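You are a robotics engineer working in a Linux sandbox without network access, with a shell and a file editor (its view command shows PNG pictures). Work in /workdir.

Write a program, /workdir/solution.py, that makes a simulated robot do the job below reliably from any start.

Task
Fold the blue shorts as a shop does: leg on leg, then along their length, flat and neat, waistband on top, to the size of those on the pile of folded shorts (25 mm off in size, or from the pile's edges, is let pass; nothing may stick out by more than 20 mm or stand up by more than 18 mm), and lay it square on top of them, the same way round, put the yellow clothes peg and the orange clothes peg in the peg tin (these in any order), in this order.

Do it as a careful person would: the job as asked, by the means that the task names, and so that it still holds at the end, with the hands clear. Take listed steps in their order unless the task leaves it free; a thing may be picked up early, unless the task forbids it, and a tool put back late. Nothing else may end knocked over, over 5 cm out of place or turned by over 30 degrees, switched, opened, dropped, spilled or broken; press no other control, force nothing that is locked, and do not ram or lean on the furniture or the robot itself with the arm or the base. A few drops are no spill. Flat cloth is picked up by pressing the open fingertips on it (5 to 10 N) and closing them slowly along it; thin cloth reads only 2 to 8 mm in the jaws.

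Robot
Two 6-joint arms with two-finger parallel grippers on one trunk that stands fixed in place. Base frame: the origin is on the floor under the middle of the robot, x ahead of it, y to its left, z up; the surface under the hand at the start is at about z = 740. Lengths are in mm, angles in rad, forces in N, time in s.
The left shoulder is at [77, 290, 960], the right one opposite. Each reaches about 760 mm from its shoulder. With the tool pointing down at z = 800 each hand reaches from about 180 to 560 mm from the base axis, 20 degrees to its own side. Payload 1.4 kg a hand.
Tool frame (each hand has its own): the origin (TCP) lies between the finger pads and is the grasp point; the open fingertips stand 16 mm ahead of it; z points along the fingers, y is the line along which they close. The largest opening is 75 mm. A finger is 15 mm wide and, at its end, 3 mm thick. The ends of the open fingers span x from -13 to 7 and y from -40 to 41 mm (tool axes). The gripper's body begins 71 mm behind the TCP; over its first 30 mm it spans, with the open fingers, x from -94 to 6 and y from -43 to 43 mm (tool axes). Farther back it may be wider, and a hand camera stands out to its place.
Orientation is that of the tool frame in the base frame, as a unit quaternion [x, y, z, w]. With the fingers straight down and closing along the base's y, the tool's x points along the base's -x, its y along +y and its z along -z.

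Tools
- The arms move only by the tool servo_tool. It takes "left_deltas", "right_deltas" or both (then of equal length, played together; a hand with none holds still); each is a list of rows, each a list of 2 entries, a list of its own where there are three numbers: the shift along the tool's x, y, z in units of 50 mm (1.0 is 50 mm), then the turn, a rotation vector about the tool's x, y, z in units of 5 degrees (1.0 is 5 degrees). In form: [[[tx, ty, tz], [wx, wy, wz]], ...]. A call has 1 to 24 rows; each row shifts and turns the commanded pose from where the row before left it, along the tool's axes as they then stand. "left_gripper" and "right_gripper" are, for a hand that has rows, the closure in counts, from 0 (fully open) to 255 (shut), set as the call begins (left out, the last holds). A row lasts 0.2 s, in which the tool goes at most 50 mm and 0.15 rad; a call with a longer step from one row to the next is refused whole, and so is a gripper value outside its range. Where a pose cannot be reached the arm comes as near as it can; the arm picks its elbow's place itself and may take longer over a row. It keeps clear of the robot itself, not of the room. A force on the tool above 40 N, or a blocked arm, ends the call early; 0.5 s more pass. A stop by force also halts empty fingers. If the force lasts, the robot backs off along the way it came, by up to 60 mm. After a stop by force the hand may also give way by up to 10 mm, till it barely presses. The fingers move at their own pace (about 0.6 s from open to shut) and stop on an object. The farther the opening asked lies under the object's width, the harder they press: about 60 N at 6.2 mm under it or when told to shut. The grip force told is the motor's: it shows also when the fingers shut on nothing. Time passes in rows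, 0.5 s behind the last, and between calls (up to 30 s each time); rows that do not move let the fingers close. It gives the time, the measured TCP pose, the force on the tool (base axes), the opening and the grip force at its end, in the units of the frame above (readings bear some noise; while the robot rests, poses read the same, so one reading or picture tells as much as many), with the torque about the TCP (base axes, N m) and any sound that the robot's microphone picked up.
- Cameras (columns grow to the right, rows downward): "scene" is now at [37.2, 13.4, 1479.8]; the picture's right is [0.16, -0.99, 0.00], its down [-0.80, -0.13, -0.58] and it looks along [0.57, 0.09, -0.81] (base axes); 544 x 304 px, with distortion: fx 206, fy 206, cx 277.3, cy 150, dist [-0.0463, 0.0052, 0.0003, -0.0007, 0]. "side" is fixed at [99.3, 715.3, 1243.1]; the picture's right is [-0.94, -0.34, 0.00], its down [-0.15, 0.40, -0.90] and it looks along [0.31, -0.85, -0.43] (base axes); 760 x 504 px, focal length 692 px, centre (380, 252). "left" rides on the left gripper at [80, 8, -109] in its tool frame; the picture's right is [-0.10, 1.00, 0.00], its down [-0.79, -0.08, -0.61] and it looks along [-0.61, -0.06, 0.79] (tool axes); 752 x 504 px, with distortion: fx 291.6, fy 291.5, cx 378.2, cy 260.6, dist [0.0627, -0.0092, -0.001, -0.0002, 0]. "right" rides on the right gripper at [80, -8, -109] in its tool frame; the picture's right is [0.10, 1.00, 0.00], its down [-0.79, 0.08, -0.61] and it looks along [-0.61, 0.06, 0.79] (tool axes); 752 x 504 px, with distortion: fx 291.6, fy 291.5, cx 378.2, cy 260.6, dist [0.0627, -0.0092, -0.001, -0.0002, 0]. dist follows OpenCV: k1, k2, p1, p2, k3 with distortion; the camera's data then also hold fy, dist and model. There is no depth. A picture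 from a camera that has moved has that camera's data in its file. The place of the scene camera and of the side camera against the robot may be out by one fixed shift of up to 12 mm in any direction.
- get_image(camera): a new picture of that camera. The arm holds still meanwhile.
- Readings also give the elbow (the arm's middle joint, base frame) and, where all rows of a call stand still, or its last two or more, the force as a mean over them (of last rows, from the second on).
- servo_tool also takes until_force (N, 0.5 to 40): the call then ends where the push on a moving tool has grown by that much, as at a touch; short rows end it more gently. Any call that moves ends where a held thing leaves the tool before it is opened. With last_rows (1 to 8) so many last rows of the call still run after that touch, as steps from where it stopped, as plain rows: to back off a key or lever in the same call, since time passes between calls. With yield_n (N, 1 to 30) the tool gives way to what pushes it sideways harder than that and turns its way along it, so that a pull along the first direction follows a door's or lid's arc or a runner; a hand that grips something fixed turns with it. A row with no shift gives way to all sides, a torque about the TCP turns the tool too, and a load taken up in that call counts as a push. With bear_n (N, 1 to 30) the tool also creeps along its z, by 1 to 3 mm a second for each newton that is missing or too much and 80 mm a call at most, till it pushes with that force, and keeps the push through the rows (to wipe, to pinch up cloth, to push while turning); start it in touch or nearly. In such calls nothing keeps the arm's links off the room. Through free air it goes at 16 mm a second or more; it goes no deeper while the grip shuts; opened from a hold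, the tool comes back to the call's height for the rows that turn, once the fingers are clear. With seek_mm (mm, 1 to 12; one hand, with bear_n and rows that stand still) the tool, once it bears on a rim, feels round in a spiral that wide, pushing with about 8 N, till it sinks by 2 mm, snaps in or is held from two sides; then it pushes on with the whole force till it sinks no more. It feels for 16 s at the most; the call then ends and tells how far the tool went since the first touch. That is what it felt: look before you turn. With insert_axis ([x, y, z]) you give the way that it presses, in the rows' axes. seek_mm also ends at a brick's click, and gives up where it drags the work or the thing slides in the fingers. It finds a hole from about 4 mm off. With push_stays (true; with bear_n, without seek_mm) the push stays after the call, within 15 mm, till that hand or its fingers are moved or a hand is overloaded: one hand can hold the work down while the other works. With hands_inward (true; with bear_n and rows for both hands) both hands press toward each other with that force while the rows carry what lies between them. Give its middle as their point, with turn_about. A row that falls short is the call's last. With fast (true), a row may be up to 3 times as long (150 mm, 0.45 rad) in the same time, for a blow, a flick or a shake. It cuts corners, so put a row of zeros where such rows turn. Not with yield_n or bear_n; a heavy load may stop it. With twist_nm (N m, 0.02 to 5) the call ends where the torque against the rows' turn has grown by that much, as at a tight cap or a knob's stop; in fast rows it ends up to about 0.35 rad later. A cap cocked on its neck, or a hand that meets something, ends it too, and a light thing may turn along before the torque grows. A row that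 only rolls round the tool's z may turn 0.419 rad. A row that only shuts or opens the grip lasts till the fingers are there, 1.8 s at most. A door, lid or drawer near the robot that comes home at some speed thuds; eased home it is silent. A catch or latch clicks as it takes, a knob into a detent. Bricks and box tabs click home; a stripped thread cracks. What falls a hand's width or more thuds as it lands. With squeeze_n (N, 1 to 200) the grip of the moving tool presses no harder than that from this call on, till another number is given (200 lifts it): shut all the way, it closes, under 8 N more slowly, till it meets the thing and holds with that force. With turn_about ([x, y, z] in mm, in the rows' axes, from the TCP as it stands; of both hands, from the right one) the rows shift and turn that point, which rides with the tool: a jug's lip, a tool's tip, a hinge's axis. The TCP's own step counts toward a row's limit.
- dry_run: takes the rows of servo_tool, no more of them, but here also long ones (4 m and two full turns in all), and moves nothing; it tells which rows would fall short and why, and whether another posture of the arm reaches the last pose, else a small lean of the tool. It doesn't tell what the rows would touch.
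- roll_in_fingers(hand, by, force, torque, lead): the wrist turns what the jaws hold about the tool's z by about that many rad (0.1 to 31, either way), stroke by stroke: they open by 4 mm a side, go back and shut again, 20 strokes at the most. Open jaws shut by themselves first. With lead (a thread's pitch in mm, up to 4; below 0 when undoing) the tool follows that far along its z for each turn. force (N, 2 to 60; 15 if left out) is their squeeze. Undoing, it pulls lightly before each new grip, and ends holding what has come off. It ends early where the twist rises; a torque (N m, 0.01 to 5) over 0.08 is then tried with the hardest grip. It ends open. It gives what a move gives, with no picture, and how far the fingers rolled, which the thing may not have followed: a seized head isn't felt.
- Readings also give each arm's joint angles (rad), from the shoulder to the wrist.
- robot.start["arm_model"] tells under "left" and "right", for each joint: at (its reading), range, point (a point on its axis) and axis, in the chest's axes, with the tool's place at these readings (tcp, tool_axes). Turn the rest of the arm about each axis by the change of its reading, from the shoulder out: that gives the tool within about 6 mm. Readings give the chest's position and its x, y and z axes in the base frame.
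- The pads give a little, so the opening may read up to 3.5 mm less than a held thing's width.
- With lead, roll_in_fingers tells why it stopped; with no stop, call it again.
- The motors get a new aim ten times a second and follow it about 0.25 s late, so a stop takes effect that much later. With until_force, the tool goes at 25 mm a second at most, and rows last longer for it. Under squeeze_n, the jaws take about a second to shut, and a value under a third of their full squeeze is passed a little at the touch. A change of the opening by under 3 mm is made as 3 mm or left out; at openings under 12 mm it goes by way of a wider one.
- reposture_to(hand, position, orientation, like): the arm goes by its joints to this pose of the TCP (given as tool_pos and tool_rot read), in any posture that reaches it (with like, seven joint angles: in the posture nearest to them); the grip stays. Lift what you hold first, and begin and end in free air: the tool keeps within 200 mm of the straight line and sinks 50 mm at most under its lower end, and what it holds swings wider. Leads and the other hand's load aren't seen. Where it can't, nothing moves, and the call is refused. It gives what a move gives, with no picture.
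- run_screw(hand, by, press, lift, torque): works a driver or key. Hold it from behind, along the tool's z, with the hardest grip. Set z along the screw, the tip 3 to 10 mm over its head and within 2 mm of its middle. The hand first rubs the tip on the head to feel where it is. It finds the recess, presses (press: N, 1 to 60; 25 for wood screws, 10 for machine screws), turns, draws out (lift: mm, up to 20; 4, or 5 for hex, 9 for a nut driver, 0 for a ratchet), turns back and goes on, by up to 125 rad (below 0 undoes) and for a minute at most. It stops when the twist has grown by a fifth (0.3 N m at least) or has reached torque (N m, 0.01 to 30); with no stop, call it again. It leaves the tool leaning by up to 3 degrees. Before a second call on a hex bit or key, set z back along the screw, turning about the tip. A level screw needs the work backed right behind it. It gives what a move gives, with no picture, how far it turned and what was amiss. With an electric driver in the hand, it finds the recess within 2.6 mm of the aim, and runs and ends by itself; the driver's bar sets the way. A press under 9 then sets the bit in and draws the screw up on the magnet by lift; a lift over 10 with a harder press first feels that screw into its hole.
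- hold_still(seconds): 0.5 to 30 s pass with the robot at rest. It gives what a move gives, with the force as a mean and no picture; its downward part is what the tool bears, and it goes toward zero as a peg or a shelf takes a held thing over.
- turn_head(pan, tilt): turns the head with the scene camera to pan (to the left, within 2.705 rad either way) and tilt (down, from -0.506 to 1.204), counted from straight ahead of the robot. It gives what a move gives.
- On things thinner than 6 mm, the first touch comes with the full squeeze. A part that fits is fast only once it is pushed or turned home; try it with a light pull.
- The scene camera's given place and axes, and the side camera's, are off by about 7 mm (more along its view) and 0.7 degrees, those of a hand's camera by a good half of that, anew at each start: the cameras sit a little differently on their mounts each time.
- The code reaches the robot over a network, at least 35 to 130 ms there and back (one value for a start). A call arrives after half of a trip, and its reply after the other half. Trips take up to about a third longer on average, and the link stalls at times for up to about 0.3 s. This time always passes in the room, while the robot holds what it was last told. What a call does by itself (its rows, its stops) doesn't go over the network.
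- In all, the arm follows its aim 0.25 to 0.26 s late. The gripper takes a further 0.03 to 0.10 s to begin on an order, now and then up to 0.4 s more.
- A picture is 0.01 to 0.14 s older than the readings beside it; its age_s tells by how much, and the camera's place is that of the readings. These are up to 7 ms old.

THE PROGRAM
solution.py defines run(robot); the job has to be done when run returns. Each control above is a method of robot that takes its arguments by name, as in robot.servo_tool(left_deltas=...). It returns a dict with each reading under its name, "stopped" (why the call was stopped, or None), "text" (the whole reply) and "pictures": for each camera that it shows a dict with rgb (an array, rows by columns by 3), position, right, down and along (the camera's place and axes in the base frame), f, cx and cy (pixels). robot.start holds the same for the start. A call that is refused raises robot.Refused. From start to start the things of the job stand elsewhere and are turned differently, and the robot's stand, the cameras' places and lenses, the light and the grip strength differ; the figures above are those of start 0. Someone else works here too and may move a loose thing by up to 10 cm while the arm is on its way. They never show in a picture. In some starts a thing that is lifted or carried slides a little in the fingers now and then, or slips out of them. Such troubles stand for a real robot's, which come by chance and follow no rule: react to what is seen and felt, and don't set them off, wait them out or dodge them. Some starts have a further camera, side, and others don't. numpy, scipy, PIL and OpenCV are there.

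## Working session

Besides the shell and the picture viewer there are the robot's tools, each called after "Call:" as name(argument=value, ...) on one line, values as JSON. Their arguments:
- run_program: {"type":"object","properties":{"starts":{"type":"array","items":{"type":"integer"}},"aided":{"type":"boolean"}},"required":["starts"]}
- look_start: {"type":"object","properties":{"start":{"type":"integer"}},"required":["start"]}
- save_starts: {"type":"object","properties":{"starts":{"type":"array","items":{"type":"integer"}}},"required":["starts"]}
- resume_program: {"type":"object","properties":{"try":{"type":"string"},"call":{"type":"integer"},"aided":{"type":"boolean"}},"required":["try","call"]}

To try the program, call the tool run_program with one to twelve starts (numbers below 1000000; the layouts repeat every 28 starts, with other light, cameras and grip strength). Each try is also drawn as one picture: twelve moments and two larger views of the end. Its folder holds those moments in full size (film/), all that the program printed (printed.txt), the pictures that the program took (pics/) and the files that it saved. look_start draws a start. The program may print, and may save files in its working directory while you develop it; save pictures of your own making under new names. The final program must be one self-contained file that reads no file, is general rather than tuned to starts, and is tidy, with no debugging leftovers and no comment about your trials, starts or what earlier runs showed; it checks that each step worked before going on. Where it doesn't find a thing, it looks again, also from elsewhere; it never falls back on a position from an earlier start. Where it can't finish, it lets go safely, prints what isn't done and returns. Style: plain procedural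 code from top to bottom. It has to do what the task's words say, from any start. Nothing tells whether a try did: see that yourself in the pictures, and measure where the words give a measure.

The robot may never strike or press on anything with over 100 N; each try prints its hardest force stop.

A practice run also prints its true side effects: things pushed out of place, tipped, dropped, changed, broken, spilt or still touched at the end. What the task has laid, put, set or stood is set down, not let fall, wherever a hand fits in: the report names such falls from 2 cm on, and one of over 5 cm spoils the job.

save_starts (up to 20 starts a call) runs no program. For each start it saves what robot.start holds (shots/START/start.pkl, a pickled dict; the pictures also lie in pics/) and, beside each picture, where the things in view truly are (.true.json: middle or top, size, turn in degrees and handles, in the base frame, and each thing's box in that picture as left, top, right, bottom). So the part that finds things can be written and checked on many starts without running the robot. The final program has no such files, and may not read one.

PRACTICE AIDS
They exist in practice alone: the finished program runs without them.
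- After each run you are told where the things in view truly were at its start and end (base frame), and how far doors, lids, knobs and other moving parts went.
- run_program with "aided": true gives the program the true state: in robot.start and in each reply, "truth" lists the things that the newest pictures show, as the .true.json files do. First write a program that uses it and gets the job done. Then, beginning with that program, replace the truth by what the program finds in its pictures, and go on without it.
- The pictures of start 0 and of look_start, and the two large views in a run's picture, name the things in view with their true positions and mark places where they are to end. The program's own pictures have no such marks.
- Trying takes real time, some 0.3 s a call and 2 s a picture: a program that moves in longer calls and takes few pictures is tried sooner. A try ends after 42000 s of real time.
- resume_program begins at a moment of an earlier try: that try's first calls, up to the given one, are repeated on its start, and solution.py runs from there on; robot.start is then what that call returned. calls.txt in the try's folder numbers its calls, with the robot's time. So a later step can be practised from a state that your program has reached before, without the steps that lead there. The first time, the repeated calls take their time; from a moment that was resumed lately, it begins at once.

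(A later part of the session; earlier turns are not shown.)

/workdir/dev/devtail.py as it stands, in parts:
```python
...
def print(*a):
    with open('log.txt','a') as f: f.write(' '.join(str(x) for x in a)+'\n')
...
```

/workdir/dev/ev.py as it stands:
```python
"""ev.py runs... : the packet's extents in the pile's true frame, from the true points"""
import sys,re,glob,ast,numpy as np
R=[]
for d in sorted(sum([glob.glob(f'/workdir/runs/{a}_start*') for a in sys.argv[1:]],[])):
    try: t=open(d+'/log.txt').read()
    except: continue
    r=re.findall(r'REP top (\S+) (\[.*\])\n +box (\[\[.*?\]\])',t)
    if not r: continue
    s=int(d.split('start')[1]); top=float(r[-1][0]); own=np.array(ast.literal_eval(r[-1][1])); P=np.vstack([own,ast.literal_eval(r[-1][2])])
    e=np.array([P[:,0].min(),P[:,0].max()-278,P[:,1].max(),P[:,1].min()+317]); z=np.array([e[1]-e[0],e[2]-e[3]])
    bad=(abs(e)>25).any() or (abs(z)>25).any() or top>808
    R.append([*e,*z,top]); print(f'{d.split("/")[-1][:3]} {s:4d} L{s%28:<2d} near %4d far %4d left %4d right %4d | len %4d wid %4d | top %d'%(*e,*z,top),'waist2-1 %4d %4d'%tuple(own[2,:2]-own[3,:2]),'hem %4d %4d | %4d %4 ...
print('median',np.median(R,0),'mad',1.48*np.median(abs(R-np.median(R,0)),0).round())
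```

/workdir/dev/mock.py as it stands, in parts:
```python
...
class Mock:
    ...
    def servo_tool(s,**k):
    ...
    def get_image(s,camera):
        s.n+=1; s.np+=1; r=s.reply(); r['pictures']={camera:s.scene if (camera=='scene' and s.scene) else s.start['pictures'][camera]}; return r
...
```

Call:
run_program(starts=[625,626,627,632,637,642,616,618,620,624,629,635], aided=true)

```text
start 625: the program ran to its end; ended at 169 s after 131 calls; force stops 0; side effects: none; picture: runs/046_start625/film.png
truly, at the start (base frame, mm): blue shorts middle [453.0, 210.0, 743.0], its own corners (two of the hem, then the upper outer ends) [[215.0, -107.0, 746.0], [215.0, 527.0, 746.0], [695.0, 408.0, 747.0], [694.0, 15.0, 750.0]], the middle of its top edge [695.0, 210.0, 743.0], 100% lying open; yellow clothes peg middle [256.0, -135.0, 748.0], turned -13.0 degrees; peg tin top [344.0, -357.0, 744.0], turned -104.0 degrees; orange clothes peg middle [363.0, -168.0, 748.0], turned 34.0 degrees; peg tin middle [344.0, -357.0, 765.0], turned -104.0 degrees; red stopper middle [343.0, -495.0, 785.0], turned -90.0 degrees; green stopper middle [395.0, -495.0, 785.0], turned -90.0 degrees; folded red shorts middle [614.0, -248.0, 764.0], turned -88.0 degrees; mustard lid middle [456.0, -495.0, 774.0], turned -90.0 degrees; folded beige shorts middle [607.0, -243.0, 748.0], turned -90.0 degrees; cruet post middle [515.0, -495.0, 806.0], turned -90.0 degrees; mustard pot middle [335.0, -605.0, 762.0], turned -90.0 degrees
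truly, at the end (base frame, mm): blue shorts middle [584.0, -233.0, 781.0], its own corners (two of the hem, then the upper outer ends) [[659.0, -394.0, 791.0], [627.0, -378.0, 773.0], [733.0, -306.0, 787.0], [744.0, -275.0, 776.0]], the middle of its top edge [742.0, -112.0, 790.0], 31% lying open; yellow clothes peg middle [340.0, -378.0, 752.0], turned -4.0 degrees; peg tin top [344.0, -357.0, 744.0], turned -104.0 degrees; orange clothes peg middle [346.0, -348.0, 752.0], turned 7.0 degrees; red stopper middle [343.0, -495.0, 785.0], turned -90.0 degrees; green stopper middle [395.0, -495.0, 785.0], turned -90.0 degrees; mustard pot middle [335.0, -605.0, 762.0], turned -90.0 degrees; blue liner middle [335.0, -685.0, 767.0], turned -90.0 degrees; peg tin middle [344.0, -357.0, 765.0], turned -104.0 degrees; mustard lid middle [456.0, -495.0, 774.0], turned -90.0 degrees; cruet post middle [515.0, -495.0, 806.0], turned -90.0 degrees; gallery plate middle [475.0, -632.0, 748.0], turned -90.0 degrees

start 626: the program ran to its end; ended at 156 s after 128 calls; force stops 0; side effects: none; picture: runs/046_start626/film.png
truly, at the start (base frame, mm): blue shorts middle [553.0, 160.0, 743.0], its own corners (two of the hem, then the upper outer ends) [[315.0, -157.0, 746.0], [315.0, 477.0, 746.0], [795.0, 358.0, 747.0], [794.0, -35.0, 750.0]], the middle of its top edge [795.0, 160.0, 743.0], 100% lying open; yellow clothes peg middle [377.0, -183.0, 748.0], turned 7.0 degrees; peg tin top [443.0, -288.0, 744.0], turned -108.0 degrees; orange clothes peg middle [320.0, -256.0, 748.0], turned 3.0 degrees; peg tin middle [443.0, -288.0, 765.0], turned -108.0 degrees; red stopper middle [443.0, -545.0, 785.0], turned -90.0 degrees; folded red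 shorts middle [683.0, -305.0, 764.0], turned -87.0 degrees; folded beige shorts middle [677.0, -300.0, 748.0], turned -89.0 degrees; green stopper middle [495.0, -545.0, 785.0], turned -90.0 degrees; mustard lid middle [556.0, -545.0, 774.0], turned -90.0 degrees
truly, at the end (base frame, mm): blue shorts middle [661.0, -281.0, 781.0], its own corners (two of the hem, then the upper outer ends) [[758.0, -443.0, 769.0], [724.0, -424.0, 774.0], [803.0, -335.0, 788.0], [825.0, -324.0, 780.0]], the middle of its top edge [800.0, -144.0, 793.0], 31% lying open; yellow clothes peg middle [437.0, -314.0, 752.0], turned 2.0 degrees; peg tin top [439.0, -293.0, 744.0], turned -108.0 degrees; orange clothes peg middle [435.0, -286.0, 752.0], turned 2.0 degrees; red stopper middle [443.0, -545.0, 785.0], turned -90.0 degrees; mustard pot middle [435.0, -655.0, 762.0], turned -90.0 degrees; green stopper middle [495.0, -545.0, 785.0], turned -90.0 degrees; blue liner middle [435.0, -735.0, 767.0], turned -90.0 degrees; mustard lid middle [556.0, -545.0, 774.0], turned -90.0 degrees; peg tin middle [439.0, -293.0, 765.0], turned -108.0 degrees

start 627: the program ran to its end; ended at 164 s after 160 calls; force stops 0; side effects: none; picture: runs/046_start627/film.png
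truly, at the start (base frame, mm): blue shorts middle [553.0, 160.0, 743.0], its own corners (two of the hem, then the upper outer ends) [[315.0, -157.0, 746.0], [315.0, 477.0, 746.0], [795.0, 358.0, 747.0], [794.0, -35.0, 750.0]], the middle of its top edge [795.0, 160.0, 743.0], 100% lying open; yellow clothes peg middle [382.0, -192.0, 748.0], turned -15.0 degrees; peg tin top [405.0, -388.0, 744.0], turned -102.0 degrees; orange clothes peg middle [402.0, -269.0, 748.0], turned 25.0 degrees; peg tin middle [405.0, -388.0, 765.0], turned -102.0 degrees; folded red shorts middle [659.0, -338.0, 764.0], turned -93.0 degrees; folded beige shorts middle [653.0, -332.0, 748.0], turned -95.0 degrees; red stopper middle [443.0, -545.0, 785.0], turned -90.0 degrees; green stopper middle [495.0, -545.0, 785.0], turned -90.0 degrees; mustard lid middle [556.0, -545.0, 774.0], turned -90.0 degrees
truly, at the end (base frame, mm): blue shorts middle [643.0, -322.0, 781.0], its own corners (two of the hem, then the upper outer ends) [[722.0, -497.0, 784.0], [717.0, -489.0, 768.0], [776.0, -394.0, 789.0], [795.0, -375.0, 777.0]], the middle of its top edge [794.0, -207.0, 795.0], 31% lying open; yellow clothes peg middle [406.0, -401.0, 752.0], turned 11.0 degrees; peg tin top [405.0, -388.0, 744.0], turned -102.0 degrees; orange clothes peg middle [405.0, -310.0, 748.0], turned -23.0 degrees; red stopper middle [443.0, -545.0, 785.0], turned -90.0 degrees; peg tin middle [405.0, -388.0, 765.0], turned -102.0 degrees; green stopper middle [495.0, -545.0, 785.0], turned -90.0 degrees; mustard pot middle [435.0, -655.0, 762.0], turned -90.0 degrees; blue liner middle [435.0, -735.0, 767.0], turned -90.0 degrees; mustard lid middle [556.0, -545.0, 774.0], turned -90.0 degrees

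start 632: the program ran to its end; ended at 157 s after 135 calls; force stops 1, the hardest at 40 N; side effects: none; picture: runs/046_start632/film.png
truly, at the start (base frame, mm): blue shorts middle [553.0, 210.0, 743.0], its own corners (two of the hem, then the upper outer ends) [[315.0, -107.0, 746.0], [315.0, 527.0, 746.0], [795.0, 408.0, 747.0], [794.0, 15.0, 750.0]], the middle of its top edge [795.0, 210.0, 743.0], 100% lying open; yellow clothes peg middle [346.0, -133.0, 748.0], turned -8.0 degrees; peg tin top [423.0, -335.0, 744.0], turned -122.0 degrees; orange clothes peg middle [451.0, -217.0, 748.0], turned 26.0 degrees; peg tin middle [423.0, -335.0, 765.0], turned -122.0 degrees; red stopper middle [443.0, -495.0, 785.0], turned -90.0 degrees; green stopper middle [495.0, -495.0, 785.0], turned -90.0 degrees; folded red shorts middle [669.0, -263.0, 764.0], turned -93.0 degrees
truly, at the end (base frame, mm): blue shorts middle [653.0, -236.0, 781.0], its own corners (two of the hem, then the upper outer ends) [[723.0, -407.0, 774.0], [697.0, -409.0, 773.0], [801.0, -295.0, 790.0], [805.0, -313.0, 780.0]], the middle of its top edge [813.0, -120.0, 783.0], 31% lying open; yellow clothes peg middle [423.0, -350.0, 753.0], turned 25.0 degrees; peg tin top [420.0, -338.0, 744.0], turned -118.0 degrees; orange clothes peg middle [417.0, -326.0, 753.0], turned 24.0 degrees; red stopper middle [443.0, -495.0, 785.0], turned -90.0 degrees; mustard pot middle [435.0, -605.0, 762.0], turned -90.0 degrees; green stopper middle [495.0, -495.0, 785.0], turned -90.0 degrees; peg tin middle [420.0, -338.0, 765.0], turned -118.0 degrees; blue liner middle [435.0, -685.0, 767.0], turned -90.0 degrees; mustard lid middle [556.0, -495.0, 774.0], turned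 -90.0 degrees; cruet post middle [615.0, -495.0, 806.0], turned -90.0 degrees

start 637: the program ran to its end; ended at 159 s after 132 calls; force stops 0; side effects: none; picture: runs/046_start637/film.png
truly, at the start (base frame, mm): blue shorts middle [553.0, 210.0, 743.0], its own corners (two of the hem, then the upper outer ends) [[315.0, -107.0, 746.0], [315.0, 527.0, 746.0], [795.0, 408.0, 747.0], [794.0, 15.0, 750.0]], the middle of its top edge [795.0, 210.0, 743.0], 100% lying open; yellow clothes peg middle [351.0, -143.0, 748.0], turned 14.0 degrees; peg tin top [353.0, -331.0, 744.0], turned -83.0 degrees; orange clothes peg middle [392.0, -205.0, 748.0], turned -17.0 degrees; peg tin middle [353.0, -331.0, 765.0], turned -83.0 degrees; folded red shorts middle [611.0, -267.0, 764.0], turned -88.0 degrees; folded beige shorts middle [604.0, -262.0, 748.0], turned -90.0 degrees; red stopper middle [443.0, -495.0, 785.0], turned -90.0 degrees; green stopper middle [495.0, -495.0, 785.0], turned -90.0 degrees; mustard lid middle [556.0, -495.0, 774.0], turned -90.0 degrees; cruet post middle [615.0, -495.0, 806.0], turned -90.0 degrees; mustard pot middle [435.0, -605.0, 762.0], turned -90.0 degrees
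truly, at the end (base frame, mm): blue shorts middle [592.0, -243.0, 781.0], its own corners (two of the hem, then the upper outer ends) [[683.0, -401.0, 781.0], [671.0, -377.0, 774.0], [734.0, -304.0, 792.0], [749.0, -295.0, 778.0]], the middle of its top edge [742.0, -117.0, 794.0], 31% lying open; yellow clothes peg middle [365.0, -336.0, 752.0], turned -1.0 degrees; peg tin top [358.0, -330.0, 744.0], turned -80.0 degrees; orange clothes peg middle [354.0, -309.0, 752.0], turned 1.0 degrees; red stopper middle [443.0, -495.0, 785.0], turned -90.0 degrees; peg tin middle [358.0, -330.0, 765.0], turned -80.0 degrees; mustard pot middle [435.0, -605.0, 762.0], turned -90.0 degrees; green stopper middle [495.0, -495.0, 785.0], turned -90.0 degrees; blue liner middle [435.0, -685.0, 767.0], turned -90.0 degrees; mustard lid middle [556.0, -495.0, 774.0], turned -90.0 degrees

start 642: the program ran to its end; ended at 167 s after 136 calls; force stops 0; side effects: orange peg on the floor; orange peg was dropped, not set down; orange clothes peg was let fall 78 cm into its place; picture: runs/046_start642/film.png
truly, at the start (base frame, mm): blue shorts middle [553.0, 160.0, 743.0], its own corners (two of the hem, then the upper outer ends) [[315.0, -157.0, 746.0], [315.0, 477.0, 746.0], [795.0, 358.0, 747.0], [794.0, -35.0, 750.0]], the middle of its top edge [795.0, 160.0, 743.0], 100% lying open; yellow clothes peg middle [354.0, -192.0, 748.0], turned 18.0 degrees; peg tin top [383.0, -371.0, 744.0], turned -91.0 degrees; orange clothes peg middle [316.0, -262.0, 748.0], turned -164.0 degrees; peg tin middle [383.0, -371.0, 765.0], turned -91.0 degrees; folded red shorts middle [614.0, -321.0, 764.0], turned -91.0 degrees; folded beige shorts middle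 [608.0, -315.0, 748.0], turned -93.0 degrees; red stopper middle [443.0, -545.0, 785.0], turned -90.0 degrees; green stopper middle [495.0, -545.0, 785.0], turned -90.0 degrees
truly, at the end (base frame, mm): blue shorts middle [590.0, -306.0, 781.0], its own corners (two of the hem, then the upper outer ends) [[661.0, -476.0, 787.0], [657.0, -482.0, 775.0], [728.0, -377.0, 785.0], [747.0, -356.0, 780.0]], the middle of its top edge [741.0, -190.0, 799.0], 31% lying open; yellow clothes peg middle [386.0, -379.0, 752.0], turned 6.0 degrees; peg tin top [383.0, -371.0, 744.0], turned -91.0 degrees; orange clothes peg middle [249.0, -519.0, 8.0], turned 55.0 degrees; red stopper middle [443.0, -545.0, 785.0], turned -90.0 degrees; peg tin middle [383.0, -371.0, 765.0], turned -91.0 degrees; green stopper middle [495.0, -545.0, 785.0], turned -90.0 degrees; mustard pot middle [435.0, -655.0, 762.0], turned -90.0 degrees; blue liner middle [435.0, -735.0, 767.0], turned -90.0 degrees; mustard lid middle [556.0, -545.0, 774.0], turned -90.0 degrees

start 616: the program ran to its end; ended at 159 s after 140 calls; force stops 0; side effects: yellow peg on the floor; yellow peg was dropped, not set down; yellow clothes peg was let fall 19 cm into its place; picture: runs/046_start616/film.png
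truly, at the start (base frame, mm): blue shorts middle [503.0, 260.0, 743.0], its own corners (two of the hem, then the upper outer ends) [[265.0, -57.0, 746.0], [265.0, 577.0, 746.0], [745.0, 458.0, 747.0], [744.0, 65.0, 750.0]], the middle of its top edge [745.0, 260.0, 743.0], 100% lying open; yellow clothes peg middle [325.0, -98.0, 748.0], turned -11.0 degrees; peg tin top [324.0, -249.0, 744.0], turned -90.0 degrees; orange clothes peg middle [333.0, -160.0, 748.0], turned 8.0 degrees; peg tin middle [324.0, -249.0, 765.0], turned -90.0 degrees; folded red shorts middle [547.0, -245.0, 764.0], turned -89.0 degrees; folded beige shorts middle [540.0, -239.0, 748.0], turned -91.0 degrees; red stopper middle [393.0, -445.0, 785.0], turned -90.0 degrees; green stopper middle [445.0, -445.0, 785.0], turned -90.0 degrees; mustard lid middle [506.0, -445.0, 774.0], turned -90.0 degrees; cruet post middle [565.0, -445.0, 806.0], turned -90.0 degrees; mustard pot middle [385.0, -555.0, 762.0], turned -90.0 degrees
truly, at the end (base frame, mm): blue shorts middle [525.0, -220.0, 782.0], its own corners (two of the hem, then the upper outer ends) [[611.0, -391.0, 781.0], [599.0, -388.0, 774.0], [672.0, -275.0, 794.0], [686.0, -260.0, 780.0]], the middle of its top edge [670.0, -83.0, 789.0], 31% lying open; yellow clothes peg middle [206.0, -566.0, 8.0], turned -20.0 degrees; peg tin top [326.0, -255.0, 744.0], turned -91.0 degrees; orange clothes peg middle [326.0, -238.0, 752.0], turned -8.0 degrees; red stopper middle [393.0, -445.0, 785.0], turned -90.0 degrees; mustard pot middle [385.0, -555.0, 762.0], turned -90.0 degrees; blue liner middle [385.0, -635.0, 767.0], turned -90.0 degrees; green stopper middle [445.0, -445.0, 785.0], turned -90.0 degrees; mustard lid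 middle [506.0, -445.0, 774.0], turned -90.0 degrees; peg tin middle [326.0, -255.0, 765.0], turned -91.0 degrees; gallery plate middle [525.0, -582.0, 748.0], turned -90.0 degrees; cruet post middle [565.0, -445.0, 806.0], turned -90.0 degrees

start 618: the program ran to its end; ended at 152 s after 131 calls; force stops 0; side effects: none; picture: runs/046_start618/film.png
truly, at the start (base frame, mm): blue shorts middle [503.0, 310.0, 743.0], its own corners (two of the hem, then the upper outer ends) [[265.0, -7.0, 746.0], [265.0, 627.0, 746.0], [745.0, 508.0, 747.0], [744.0, 115.0, 750.0]], the middle of its top edge [745.0, 310.0, 743.0], 100% lying open; yellow clothes peg middle [286.0, -30.0, 748.0], turned -8.0 degrees; peg tin top [351.0, -243.0, 744.0], turned -67.0 degrees; orange clothes peg middle [262.0, -114.0, 748.0], turned -134.0 degrees; peg tin middle [351.0, -243.0, 765.0], turned -67.0 degrees; folded red shorts middle [589.0, -171.0, 764.0], turned -85.0 degrees; folded beige shorts middle [583.0, -166.0, 748.0], turned -88.0 degrees; red stopper middle [393.0, -395.0, 785.0], turned -90.0 degrees; green stopper middle [445.0, -395.0, 785.0], turned -90.0 degrees; mustard lid middle [506.0, -395.0, 774.0], turned -90.0 degrees; cruet post middle [565.0, -395.0, 806.0], turned -90.0 degrees
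truly, at the end (base frame, mm): blue shorts middle [564.0, -147.0, 781.0], its own corners (two of the hem, then the upper outer ends) [[659.0, -308.0, 773.0], [646.0, -307.0, 773.0], [704.0, -210.0, 784.0], [729.0, -177.0, 776.0]], the middle of its top edge [707.0, -22.0, 796.0], 31% lying open; yellow clothes peg middle [347.0, -258.0, 752.0], turned 6.0 degrees; peg tin top [349.0, -242.0, 744.0], turned -66.0 degrees; orange clothes peg middle [349.0, -232.0, 752.0], turned 172.0 degrees; mustard pot middle [385.0, -505.0, 762.0], turned -90.0 degrees; blue liner middle [385.0, -585.0, 767.0], turned -90.0 degrees; red stopper middle [393.0, -395.0, 785.0], turned -90.0 degrees; green stopper middle [445.0, -395.0, 785.0], turned -90.0 degrees; mustard lid middle [506.0, -395.0, 774.0], turned -90.0 degrees; peg tin middle [349.0, -242.0, 765.0], turned -66.0 degrees; gallery plate middle [525.0, -532.0, 748.0], turned -90.0 degrees; cruet post middle [565.0, -395.0, 806.0], turned -90.0 degrees; cruet base middle [500.0, -740.0, 768.0], turned -90.0 degrees

start 620: the program ran to its end; ended at 158 s after 128 calls; force stops 0; side effects: none; picture: runs/046_start620/film.png
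truly, at the start (base frame, mm): blue shorts middle [453.0, 210.0, 743.0], its own corners (two of the hem, then the upper outer ends) [[215.0, -107.0, 746.0], [215.0, 527.0, 746.0], [695.0, 408.0, 747.0], [694.0, 15.0, 750.0]], the middle of its top edge [695.0, 210.0, 743.0], 100% lying open; yellow clothes peg middle [272.0, -158.0, 748.0], turned 1.0 degrees; peg tin top [261.0, -343.0, 744.0], turned -100.0 degrees; orange clothes peg middle [240.0, -222.0, 748.0], turned -7.0 degrees; folded red shorts middle [507.0, -280.0, 764.0], turned -92.0 degrees; peg tin middle [261.0, -343.0, 765.0], turned -100.0 degrees; folded beige shorts middle [501.0, -274.0, 748.0], turned -94.0 degrees; red stopper middle [343.0, -495.0, 785.0], turned -90.0 degrees; green stopper middle [395.0, -495.0, 785.0], turned -90.0 degrees; mustard lid middle [456.0, -495.0, 774.0], turned -90.0 degrees; cruet post middle [515.0, -495.0, 806.0], turned -90.0 degrees
truly, at the end (base frame, mm): blue shorts middle [482.0, -256.0, 781.0], its own corners (two of the hem, then the upper outer ends) [[569.0, -402.0, 774.0], [548.0, -401.0, 775.0], [630.0, -336.0, 791.0], [649.0, -320.0, 778.0]], the middle of its top edge [651.0, -147.0, 795.0], 31% lying open; yellow clothes peg middle [265.0, -370.0, 752.0], turned -3.0 degrees; peg tin top [269.0, -348.0, 744.0], turned -103.0 degrees; orange clothes peg middle [265.0, -337.0, 752.0], turned 3.0 degrees; red stopper middle [343.0, -495.0, 785.0], turned -90.0 degrees; green stopper middle [395.0, -495.0, 785.0], turned -90.0 degrees; mustard pot middle [335.0, -605.0, 762.0], turned -90.0 degrees; peg tin middle [269.0, -348.0, 765.0], turned -103.0 degrees; blue liner middle [335.0, -685.0, 767.0], turned -90.0 degrees; mustard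 lid middle [456.0, -495.0, 774.0], turned -90.0 degrees; cruet post middle [515.0, -495.0, 806.0], turned -90.0 degrees; gallery plate middle [475.0, -632.0, 748.0], turned -90.0 degrees

start 624: the program ran to its end; ended at 180 s after 150 calls; force stops 0; side effects: none; picture: runs/046_start624/film.png
truly, at the start (base frame, mm): blue shorts middle [403.0, 210.0, 743.0], its own corners (two of the hem, then the upper outer ends) [[165.0, -107.0, 746.0], [165.0, 527.0, 746.0], [645.0, 408.0, 747.0], [644.0, 15.0, 750.0]], the middle of its top edge [645.0, 210.0, 743.0], 100% lying open; yellow clothes peg middle [211.0, -161.0, 748.0], turned 6.0 degrees; peg tin top [229.0, -360.0, 744.0], turned -89.0 degrees; orange clothes peg middle [258.0, -270.0, 748.0], turned 8.0 degrees; folded red shorts middle [482.0, -279.0, 764.0], turned -91.0 degrees; folded beige shorts middle [476.0, -274.0, 748.0], turned -94.0 degrees; peg tin middle [229.0, -360.0, 765.0], turned -89.0 degrees; green stopper middle [345.0, -495.0, 785.0], turned -90.0 degrees; mustard lid middle [406.0, -495.0, 774.0], turned -90.0 degrees; cruet post middle [465.0, -495.0, 806.0], turned -90.0 degrees; red stopper middle [293.0, -495.0, 785.0], turned -90.0 degrees; mustard pot middle [285.0, -605.0, 762.0], turned -90.0 degrees; gallery plate middle [425.0, -632.0, 748.0], turned -90.0 degrees
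truly, at the end (base frame, mm): blue shorts middle [459.0, -264.0, 781.0], its own corners (two of the hem, then the upper outer ends) [[535.0, -438.0, 783.0], [528.0, -437.0, 773.0], [600.0, -336.0, 788.0], [614.0, -315.0, 779.0]], the middle of its top edge [615.0, -146.0, 794.0], 31% lying open; yellow clothes peg middle [235.0, -377.0, 752.0], turned 13.0 degrees; peg tin top [233.0, -355.0, 744.0], turned -86.0 degrees; orange clothes peg middle [231.0, -341.0, 752.0], turned 6.0 degrees; red stopper middle [293.0, -495.0, 785.0], turned -90.0 degrees; green stopper middle [345.0, -495.0, 785.0], turned -90.0 degrees; mustard pot middle [285.0, -605.0, 762.0], turned -90.0 degrees; mustard lid middle [406.0, -495.0, 774.0], turned -90.0 degrees; peg tin middle [233.0, -355.0, 765.0], turned -86.0 degrees; blue liner middle [285.0, -685.0, 767.0], turned -90.0 degrees; cruet post middle [465.0, -495.0, 806.0], turned -90.0 degrees; gallery plate middle [425.0, -632.0, 748.0], turned -90.0 degrees; folded red shorts middle [482.0, -279.0, 764.0], turned -91.0 degrees

start 629: the program ran to its end; ended at 168 s after 135 calls; force stops 0; side effects: none; picture: runs/046_start629/film.png
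truly, at the start (base frame, mm): blue shorts middle [503.0, 260.0, 743.0], its own corners (two of the hem, then the upper outer ends) [[265.0, -57.0, 746.0], [265.0, 577.0, 746.0], [745.0, 458.0, 747.0], [744.0, 65.0, 750.0]], the middle of its top edge [745.0, 260.0, 743.0], 100% lying open; yellow clothes peg middle [308.0, -74.0, 748.0], turned -1.0 degrees; peg tin top [340.0, -263.0, 744.0], turned -88.0 degrees; orange clothes peg middle [308.0, -130.0, 748.0], turned 4.0 degrees; peg tin middle [340.0, -263.0, 765.0], turned -88.0 degrees; folded red shorts middle [565.0, -228.0, 764.0], turned -86.0 degrees; folded beige shorts middle [558.0, -222.0, 748.0], turned -88.0 degrees; red stopper middle [393.0, -445.0, 785.0], turned -90.0 degrees; green stopper middle [445.0, -445.0, 785.0], turned -90.0 degrees; mustard lid middle [506.0, -445.0, 774.0], turned -90.0 degrees; cruet post middle [565.0, -445.0, 806.0], turned -90.0 degrees; mustard pot middle [385.0, -555.0, 762.0], turned -90.0 degrees
truly, at the end (base frame, mm): blue shorts middle [540.0, -206.0, 781.0], its own corners (two of the hem, then the upper outer ends) [[636.0, -369.0, 779.0], [618.0, -369.0, 773.0], [693.0, -253.0, 793.0], [699.0, -257.0, 778.0]], the middle of its top edge [686.0, -66.0, 780.0], 31% lying open; yellow clothes peg middle [359.0, -250.0, 752.0], turned 17.0 degrees; peg tin top [350.0, -249.0, 744.0], turned -84.0 degrees; orange clothes peg middle [342.0, -231.0, 753.0], turned 26.0 degrees; red stopper middle [393.0, -445.0, 785.0], turned -90.0 degrees; mustard pot middle [385.0, -555.0, 762.0], turned -90.0 degrees; blue liner middle [385.0, -635.0, 767.0], turned -90.0 degrees; green stopper middle [445.0, -445.0, 785.0], turned -90.0 degrees; mustard lid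 middle [506.0, -445.0, 774.0], turned -90.0 degrees; peg tin middle [350.0, -249.0, 765.0], turned -84.0 degrees; cruet post middle [565.0, -445.0, 806.0], turned -90.0 degrees; gallery plate middle [525.0, -582.0, 748.0], turned -90.0 degrees

start 635: the program ran to its end; ended at 152 s after 135 calls; force stops 0; side effects: none; picture: runs/046_start635/film.png
truly, at the start (base frame, mm): blue shorts middle [503.0, 260.0, 743.0], its own corners (two of the hem, then the upper outer ends) [[265.0, -57.0, 746.0], [265.0, 577.0, 746.0], [745.0, 458.0, 747.0], [744.0, 65.0, 750.0]], the middle of its top edge [745.0, 260.0, 743.0], 100% lying open; yellow clothes peg middle [347.0, -91.0, 748.0], turned -3.0 degrees; peg tin top [404.0, -246.0, 744.0], turned -89.0 degrees; orange clothes peg middle [337.0, -153.0, 748.0], turned -22.0 degrees; red stopper middle [393.0, -445.0, 785.0], turned -90.0 degrees; green stopper middle [445.0, -445.0, 785.0], turned -90.0 degrees; mustard pot middle [385.0, -555.0, 762.0], turned -90.0 degrees; mustard lid middle [506.0, -445.0, 774.0], turned -90.0 degrees; blue liner middle [385.0, -635.0, 767.0], turned -90.0 degrees; peg tin middle [404.0, -246.0, 765.0], turned -89.0 degrees; cruet post middle [565.0, -445.0, 806.0], turned -90.0 degrees; gallery plate middle [525.0, -582.0, 748.0], turned -90.0 degrees
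truly, at the end (base frame, mm): blue shorts middle [607.0, -205.0, 783.0], its own corners (two of the hem, then the upper outer ends) [[693.0, -375.0, 770.0], [671.0, -354.0, 774.0], [746.0, -262.0, 794.0], [757.0, -258.0, 777.0]], the middle of its top edge [746.0, -73.0, 782.0], 30% lying open; yellow clothes peg middle [405.0, -243.0, 753.0], turned 13.0 degrees; peg tin top [405.0, -248.0, 744.0], turned -87.0 degrees; orange clothes peg middle [407.0, -237.0, 771.0], turned -1.0 degrees; red stopper middle [393.0, -445.0, 785.0], turned -90.0 degrees; mustard pot middle [385.0, -555.0, 762.0], turned -90.0 degrees; green stopper middle [445.0, -445.0, 785.0], turned -90.0 degrees; blue liner middle [385.0, -635.0, 767.0], turned -90.0 degrees; mustard lid middle [506.0, -445.0, 774.0], turned -90.0 degrees; peg tin middle [405.0, -248.0, 765.0], turned -87.0 degrees; cruet post middle [565.0, -445.0, 806.0], turned -90.0 degrees; gallery plate middle [525.0, -582.0, 748.0], turned -90.0 degrees
```

```bash
cd /workdir/dev; python ev.py 046; for s in 627 642 616 632 635; do echo "== $s"; sed -n '/On the pile/,$p' ../runs/046_start$s/log.txt; done
```

```text
046  616 L0  near   -6 far    0 left    6 right   12 | len    6 wid   -6 | top 808 waist2-1  -15  -15 hem  200 -305 |  188 -302 n=1 
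046  618 L2  near  -14 far    0 left   -6 right   16 | len   14 wid  -22 | top 808 waist2-1  -28  -31 hem  197 -301 |  184 -298 n=1 
046  620 L4  near  -19 far    4 left  -11 right   39 | len   23 wid  -50 | top 804 waist2-1  -18  -17 hem  205 -278 |  184 -277 n=1 BAD
046  624 L8  near  -11 far   -6 left   -7 right    1 | len    5 wid   -8 | top 805 waist2-1  -14  -21 hem  195 -316 |  188 -315 n=1 
046  625 L9  near  -15 far   -6 left   -6 right   12 | len    9 wid  -18 | top 803 waist2-1  -12  -30 hem  179 -305 |  147 -288 n=1 
046  626 L10 near   -4 far    2 left   -3 right   17 | len    6 wid  -20 | top 803 waist2-1  -23  -10 hem  207 -300 |  174 -279 n=1 
046  627 L11 near   -5 far   -1 left   -9 right    4 | len    4 wid  -13 | top 803 waist2-1  -18  -20 hem  210 -313 |  205 -306 n=1 
046  629 L13 near  -13 far   -7 left    1 right   13 | len    6 wid  -12 | top 805 waist2-1   -6    4 hem  200 -304 |  182 -302 n=1 
046  632 L16 near    3 far   -1 left   -1 right   15 | len   -4 wid  -16 | top 804 waist2-1   -5   18 hem  200 -299 |  175 -302 n=1 
046  635 L19 near   -9 far  -11 left    6 right   19 | len   -2 wid  -13 | top 817 waist2-1  -11   -4 hem  207 -298 |  184 -277 n=1 BAD
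046  637 L21 near   -4 far   -2 left   -9 right   23 | len    2 wid  -32 | top 799 waist2-1  -15   -8 hem  206 -294 |  195 -270 n=1 BAD
046  642 L26 near  -11 far   -5 left  -10 right   -1 | len    6 wid   -9 | top 800 waist2-1  -19  -21 hem  189 -312 |  185 -318 n=1 
median [-10.   -1.5  -6.   14.    6.  -14.5 804. ] mad [5.92 5.92 5.92 5.92 2.96 8.88 1.48]
== 627
On the pile: waistband at 271 (least 266), left edge at -6.
Done: the blue shorts folded square on the pile
  peg ahead 0 w 45.2
pick yellow [ 383.2 -201.3  -14.1] 742.1210846036448 t=114 | r [ 364 -196  760] d=[ -4  -5 -10] Fz=-3 w=17.0
  peg ahead 1 w 17.0
  set True [ 408. -404.] [ 406. -401.  752.] [ 405. -388.  765.]
Done: the yellow peg in the tin
pick orange [ 405.3 -321.4  -25.9] None t=134 | r [ 391 -310  785] d=[-1  2  5] Fz=2 w=45.0
pick orange [ 405.2 -321.4  -25.9] None t=140 | r [ 391 -307  786] d=[-2  3  6] Fz=2 w=45.0
pick orange [ 405.3 -321.4  -25.8] None t=147 | r [ 390 -311  787] d=[-3  1  7] Fz=3 w=45.0
pick orange [ 405.2 -321.4  -25.9] None t=154 | r [ 391 -309  786] d=[-2  1  6] Fz=1 w=45.0
pick orange [ 405.3 -321.4  -26. ] None t=161 | r [ 390 -311  786] d=[-3  1  6] Fz=2 w=45.0
Not done: the orange peg in the tin
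end t=164
== 642
On the pile: waistband at 270 (least 266), left edge at -12.
Done: the blue shorts folded square on the pile
  peg ahead 0 w 45.2
pick yellow [ 352.1 -198.     8.8] 741.5333326667374 t=114 | r [ 341 -206  765] d=[-4 -3 -9] Fz=-4 w=17.5
  peg ahead 1 w 17.5
  set True [ 376. -372.] [ 386. -379.  752.] [ 383. -371.  765.]
Done: the yellow peg in the tin
  peg ahead 10 w 44.6
pick orange [ 311.3 -262.9   12. ] None t=142 | r [ 298 -266  764] d=[ 0 -1 -8] Fz=-3 w=20.5
Not done: the orange peg in the tin (cannot find the orange peg)
end t=167
== 616
On the pile: waistband at 270 (least 266), left edge at 8.
Done: the blue shorts folded square on the pile
  peg ahead 0 w 44.5
pick yellow [ 323.7 -101.4  -11.6] None t=106 | r [ 313 -109  763] d=[ -4  -1 -10] Fz=-3 w=17.8
Not done: the yellow peg in the tin (cannot find the yellow peg)
  peg ahead -1 w 45.1
pick orange [ 330.4 -162.4    6.4] 741.828419140848 t=143 | r [ 316 -171  766] d=[-6  0 -7] Fz=-4 w=17.2
  peg ahead 2 w 17.2
  set True [ 322. -252.] [ 326. -238.  752.] [ 326. -255.  765.]
Done: the orange peg in the tin
end t=159
== 632
On the pile: waistband at 276 (least 274), left edge at -2.
Done: the blue shorts folded square on the pile
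  peg ahead -13 w 45.0
  peg ahead -2 w 45.2
pick yellow [ 347.7 -134.7   -4.1] 749.4086875619294 t=111 | r [ 321 -111  773] d=[ -6  -2 -13] Fz=-3 w=16.7
  peg ahead 0 w 16.7
Move cut short: out of reach
   !! ["right hand out of reach, approached as far as the arm can: row 1 (row 1: the arm can't take that pose from this posture; short by 0.0 mm and 0.105 rad)"] [[5.58, 0.02], [0.0, 0.0]]
  set True [ 414. -336.] [ 410. -345.  753.] [ 414. -342.  765.]
   REPOSTURE right [43.6  0. ]
Done: the yellow peg in the tin
  peg ahead -7 w 44.6
pick orange [ 455.9 -216.7   25.6] 744.0763147425095 t=140 | r [ 431 -215  751] d=[ -8  -2 -17] Fz=-2 w=17.8
  peg ahead -4 w 17.8
Move cut short: stopped in row 1 (right hand): the force on the tool passed its limit at 40 N (the readings are from after the stop); the commanded pose is now the measured one
  set True [ 420. -342.] [ 417. -326.  753.] [ 420. -338.  765.]
Done: the orange peg in the tin
end t=157
== 635
On the pile: waistband at 256 (least 252), left edge at 6.
Done: the blue shorts folded square on the pile
  peg ahead -13 w 44.9
  peg ahead -7 w 45.2
pick yellow [346.  -92.7  -6.2] 753.0532491930729 t=107 | r [323 -74 775] d=[ -5  -7 -12] Fz=-3 w=16.8
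  peg ahead 0 w 16.5
  set True [ 400. -250.] [ 404. -243.  753.] [ 405. -248.  765.]
Done: the yellow peg in the tin
  peg ahead 1 w 44.6
pick orange [ 271.6 -128.   -23.1] 742.261742593189 t=135 | r [ 262 -106  767] d=[-2 -4 -8] Fz=-2 w=18.8
  peg ahead -4 w 18.8
  set True [ 400. -252.] [ 407. -237.  771.] [ 405. -248.  765.]
Done: the orange peg in the tin
end t=152
```

```bash
cd /workdir/runs; ls 046_start616; tail -48 046_start616/calls.txt | cut -c1-330
```

```text
calls.txt
film
film.png
log.txt
pics
printed.txt
solution.py
93 104.5 s servo_tool
94 105.7 s servo_tool
95 106.8 s servo_tool
96 108.8 s servo_tool
97 108.9 s get_image
98 109.0 s get_image
99 109.3 s get_image
100 109.3 s get_image
101 110.6 s servo_tool
102 110.7 s get_image
103 112.0 s servo_tool
104 113.4 s turn_head
105 113.5 s get_image
106 114.7 s servo_tool
107 116.3 s turn_head
108 116.4 s get_image
109 117.7 s servo_tool
110 126.2 s servo_tool
111 127.1 s servo_tool
112 128.7 s servo_tool
113 130.1 s servo_tool
114 131.3 s turn_head
115 131.4 s get_image
116 131.7 s get_image
117 131.8 s get_image
118 133.3 s servo_tool
119 134.1 s servo_tool
120 134.2 s get_image
121 135.2 s servo_tool
122 135.3 s get_image
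123 136.3 s servo_tool
124 137.1 s servo_tool
125 137.8 s servo_tool
126 139.4 s servo_tool
127 139.4 s get_image
128 141.9 s servo_tool
129 143.1 s servo_tool
130 144.6 s servo_tool
131 144.7 s get_image
132 146.6 s servo_tool
133 148.4 s servo_tool
134 152.5 s servo_tool
135 153.5 s servo_tool
136 155.1 s servo_tool
137 156.4 s servo_tool
138 156.5 s get_image
139 157.5 s servo_tool
140 159.3 s servo_tool
```

View /workdir/runs/046_start616/film.png

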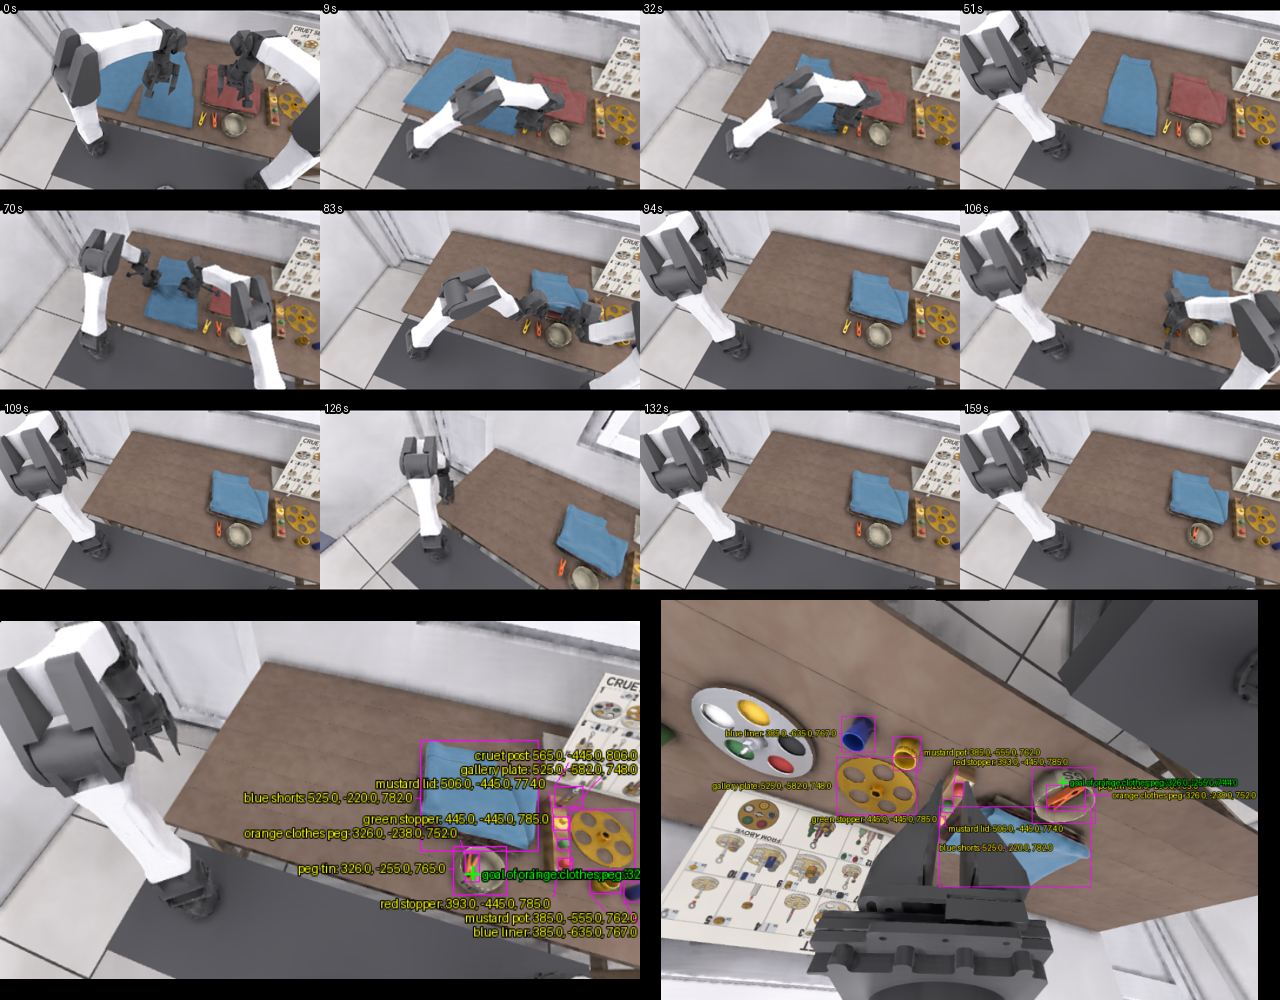

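```bash
cd /workdir; sed -n 84,96p runs/046_start616/calls.txt; cat > solution.py <<'P'
def run(robot):
    print(robot.start['text'])
    z=[[[0,0,0],[0,0,0]]]
    for i in range(4):
        r=robot.servo_tool(right_deltas=z); print(r['time_s'],r['right_grip_width'],r['right_gripper_force'])
    r=robot.get_image(camera='right')
    r=robot.servo_tool(right_deltas=z,right_gripper=255,squeeze_n=25); print(r['text'])
    for i in range(3):
        r=robot.servo_tool(right_deltas=z); print(r['time_s'],r['right_grip_width'],r['right_gripper_force'])
P
```

```text
84 96.4 s servo_tool
85 96.5 s get_image
86 97.5 s servo_tool
87 97.6 s get_image
88 98.8 s servo_tool
89 99.6 s servo_tool
90 100.5 s servo_tool
91 102.0 s servo_tool
92 102.1 s get_image
93 104.5 s servo_tool
94 105.7 s servo_tool
95 106.8 s servo_tool
96 108.8 s servo_tool
```

Call:
resume_program(try="046_start616", call=94, aided=true)

```text
start 616: the program ran to its end; ended at 112 s after 9 calls; force stops 0; side effects: yellow peg is still touched; picture: runs/047_start616/film.png
truly, at the start (base frame, mm): blue shorts middle [503.0, 260.0, 743.0], its own corners (two of the hem, then the upper outer ends) [[265.0, -57.0, 746.0], [265.0, 577.0, 746.0], [745.0, 458.0, 747.0], [744.0, 65.0, 750.0]], the middle of its top edge [745.0, 260.0, 743.0], 100% lying open; yellow clothes peg middle [325.0, -98.0, 748.0], turned -11.0 degrees; peg tin top [324.0, -249.0, 744.0], turned -90.0 degrees; orange clothes peg middle [333.0, -160.0, 748.0], turned 8.0 degrees; peg tin middle [324.0, -249.0, 765.0], turned -90.0 degrees; folded red shorts middle [547.0, -245.0, 764.0], turned -89.0 degrees; folded beige shorts middle [540.0, -239.0, 748.0], turned -91.0 degrees; red stopper middle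 [393.0, -445.0, 785.0], turned -90.0 degrees; green stopper middle [445.0, -445.0, 785.0], turned -90.0 degrees; mustard lid middle [506.0, -445.0, 774.0], turned -90.0 degrees; cruet post middle [565.0, -445.0, 806.0], turned -90.0 degrees; mustard pot middle [385.0, -555.0, 762.0], turned -90.0 degrees
truly, at the end (base frame, mm): blue shorts middle [525.0, -220.0, 782.0], its own corners (two of the hem, then the upper outer ends) [[611.0, -391.0, 781.0], [599.0, -388.0, 774.0], [672.0, -275.0, 794.0], [686.0, -260.0, 780.0]], the middle of its top edge [670.0, -83.0, 789.0], 31% lying open; yellow clothes peg middle [320.0, -109.0, 768.0], turned -9.0 degrees; peg tin top [324.0, -249.0, 744.0], turned -90.0 degrees; orange clothes peg middle [333.0, -160.0, 748.0], turned 8.0 degrees; peg tin middle [324.0, -249.0, 765.0], turned -90.0 degrees; folded beige shorts middle [540.0, -239.0, 748.0], turned -91.0 degrees; folded red shorts middle [547.0, -245.0, 764.0], turned -89.0 degrees; red stopper middle [393.0, -445.0, 785.0], turned -90.0 degrees; green stopper middle [445.0, -445.0, 785.0], turned -90.0 degrees; mustard lid middle [506.0, -445.0, 774.0], turned -90.0 degrees; cruet post middle [565.0, -445.0, 806.0], turned -90.0 degrees
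time_s: 105.7
left_tool_pos: [294.9, 477.3, 964.8]
left_tool_rot: [-0.377, 0.926, 0.007, 0.0]
left_wrist_force: [-3.2, -2.3, -2.9]
left_torque: [0.07, -0.03, -0.07]
left_grip_width: 21.8
left_gripper_force: 0.1
left_joint angles: [-0.658, 0.25, 0.0, 1.602, 1.286, 1.583, 0.117]
left_elbow: [128.1, 351.7, 1215.9]
right_tool_pos: [310.1, -108.8, 776.3]
right_tool_rot: [0.117, 0.988, -0.014, 0.102]
right_wrist_force: [-0.3, 0.4, -3.2]
right_torque: [0.07, -0.05, 0.01]
right_grip_width: 17.8
right_gripper_force: 0.4
right_joint angles: [0.632, 0.438, 0.0, 2.154, 0.417, 1.73, 0.857]
right_elbow: [166.9, -221.9, 1199.0]
right joints allow a turn about the tool's z of: [1.222, -3.142]
chest position: [0.1, 0.1, 960.1]
chest axes: [[1.0, 0.0, 0.0], [0.0, 1.0, 0.0], [0.0, 0.0, 1.0]]
head pan, tilt: [0.3, 1.051]
106.4 17.2 21.2
107.2 17.2 21.1
108.0 17.2 21.3
108.7 17.2 21.0
time_s: 109.6
left_tool_pos: [295.2, 477.4, 965.0]
left_tool_rot: [-0.377, 0.926, 0.006, 0.0]
left_wrist_force: [-2.6, -1.9, -1.7]
left_mean force: [-3.35, -1.93, -2.01]
left_torque: [0.08, -0.03, -0.06]
left_grip_width: 21.8
left_gripper_force: 0.1
left_joint angles: [-0.656, 0.25, 0.0, 1.6, 1.286, 1.583, 0.117]
left_elbow: [128.1, 351.7, 1215.9]
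right_tool_pos: [307.8, -110.5, 776.7]
right_tool_rot: [0.117, 0.988, -0.018, 0.098]
right_wrist_force: [0.4, 1.2, -2.2]
right_mean force: [0.28, 1.15, -3.03]
right_torque: [0.02, -0.08, 0.04]
right_grip_width: 17.2
right_gripper_force: 21.6
right_joint angles: [0.632, 0.438, 0.0, 2.154, 0.431, 1.73, 0.859]
right_elbow: [166.0, -222.1, 1198.9]
right joints allow a turn about the tool's z of: [1.222, -3.142]
chest position: [0.1, 0.1, 960.1]
chest axes: [[1.0, 0.0, 0.0], [0.0, 1.0, 0.0], [0.0, 0.0, 1.0]]
head pan, tilt: [0.3, 1.051]
110.3 17.2 21.1
111.1 17.2 21.0
111.9 17.2 21.0
```

```bash
cd /workdir; ls runs/046_start627/pics | tail -42 | grep png; sed -n 100,125p runs/046_start627/calls.txt; cat dev/mont.py
```

```text
141_right.png
143_right.png
146_scene.png
147_scene.png
148_scene.png
149_scene.png
152_right.png
154_right.png
157_scene.png
158_scene.png
159_scene.png
160_scene.png
163_right.png
165_right.png
168_scene.png
169_scene.png
170_scene.png
171_scene.png
174_right.png
176_right.png
179_scene.png
100 124.1 s servo_tool
101 125.7 s servo_tool
102 127.1 s servo_tool
103 127.1 s get_image
104 128.2 s servo_tool
105 129.8 s servo_tool
106 129.9 s get_image
107 130.2 s get_image
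108 130.3 s get_image
109 131.6 s servo_tool
110 132.4 s servo_tool
111 132.5 s get_image
112 133.5 s servo_tool
113 133.6 s get_image
114 134.9 s servo_tool
115 136.4 s servo_tool
116 136.5 s get_image
117 136.6 s get_image
118 137.0 s get_image
119 137.1 s get_image
120 138.4 s servo_tool
121 139.2 s servo_tool
122 139.3 s get_image
123 140.3 s servo_tool
124 140.4 s get_image
125 141.7 s servo_tool
import sys,cv2,numpy as np,glob,os
# usage: mont.py out cols width files...
out,cols,w=sys.argv[1],int(sys.argv[2]),int(sys.argv[3]); ims=[]
for f in sys.argv[4:]:
    im=cv2.imread(f); h=int(w*0.667)
    s=min(w/im.shape[1],h/im.shape[0]); im=cv2.resize(im,None,fx=s,fy=s,interpolation=cv2.INTER_AREA if s<1 else cv2.INTER_CUBIC)
    c=np.zeros((h,w,3),np.uint8); c[:min(h,im.shape[0]),:min(w,im.shape[1])]=im[:h,:w]
    cv2.putText(c,os.path.basename(f)[:-4],(4,16),0,0.55,(0,0,255),2); ims.append(c)
while len(ims)%cols: ims.append(np.zeros_like(ims[0]))
cv2.imwrite(f'/workdir/view/{out}.png',np.vstack([np.hstack(ims[i:i+cols]) for i in range(0,len(ims),cols)]))
```

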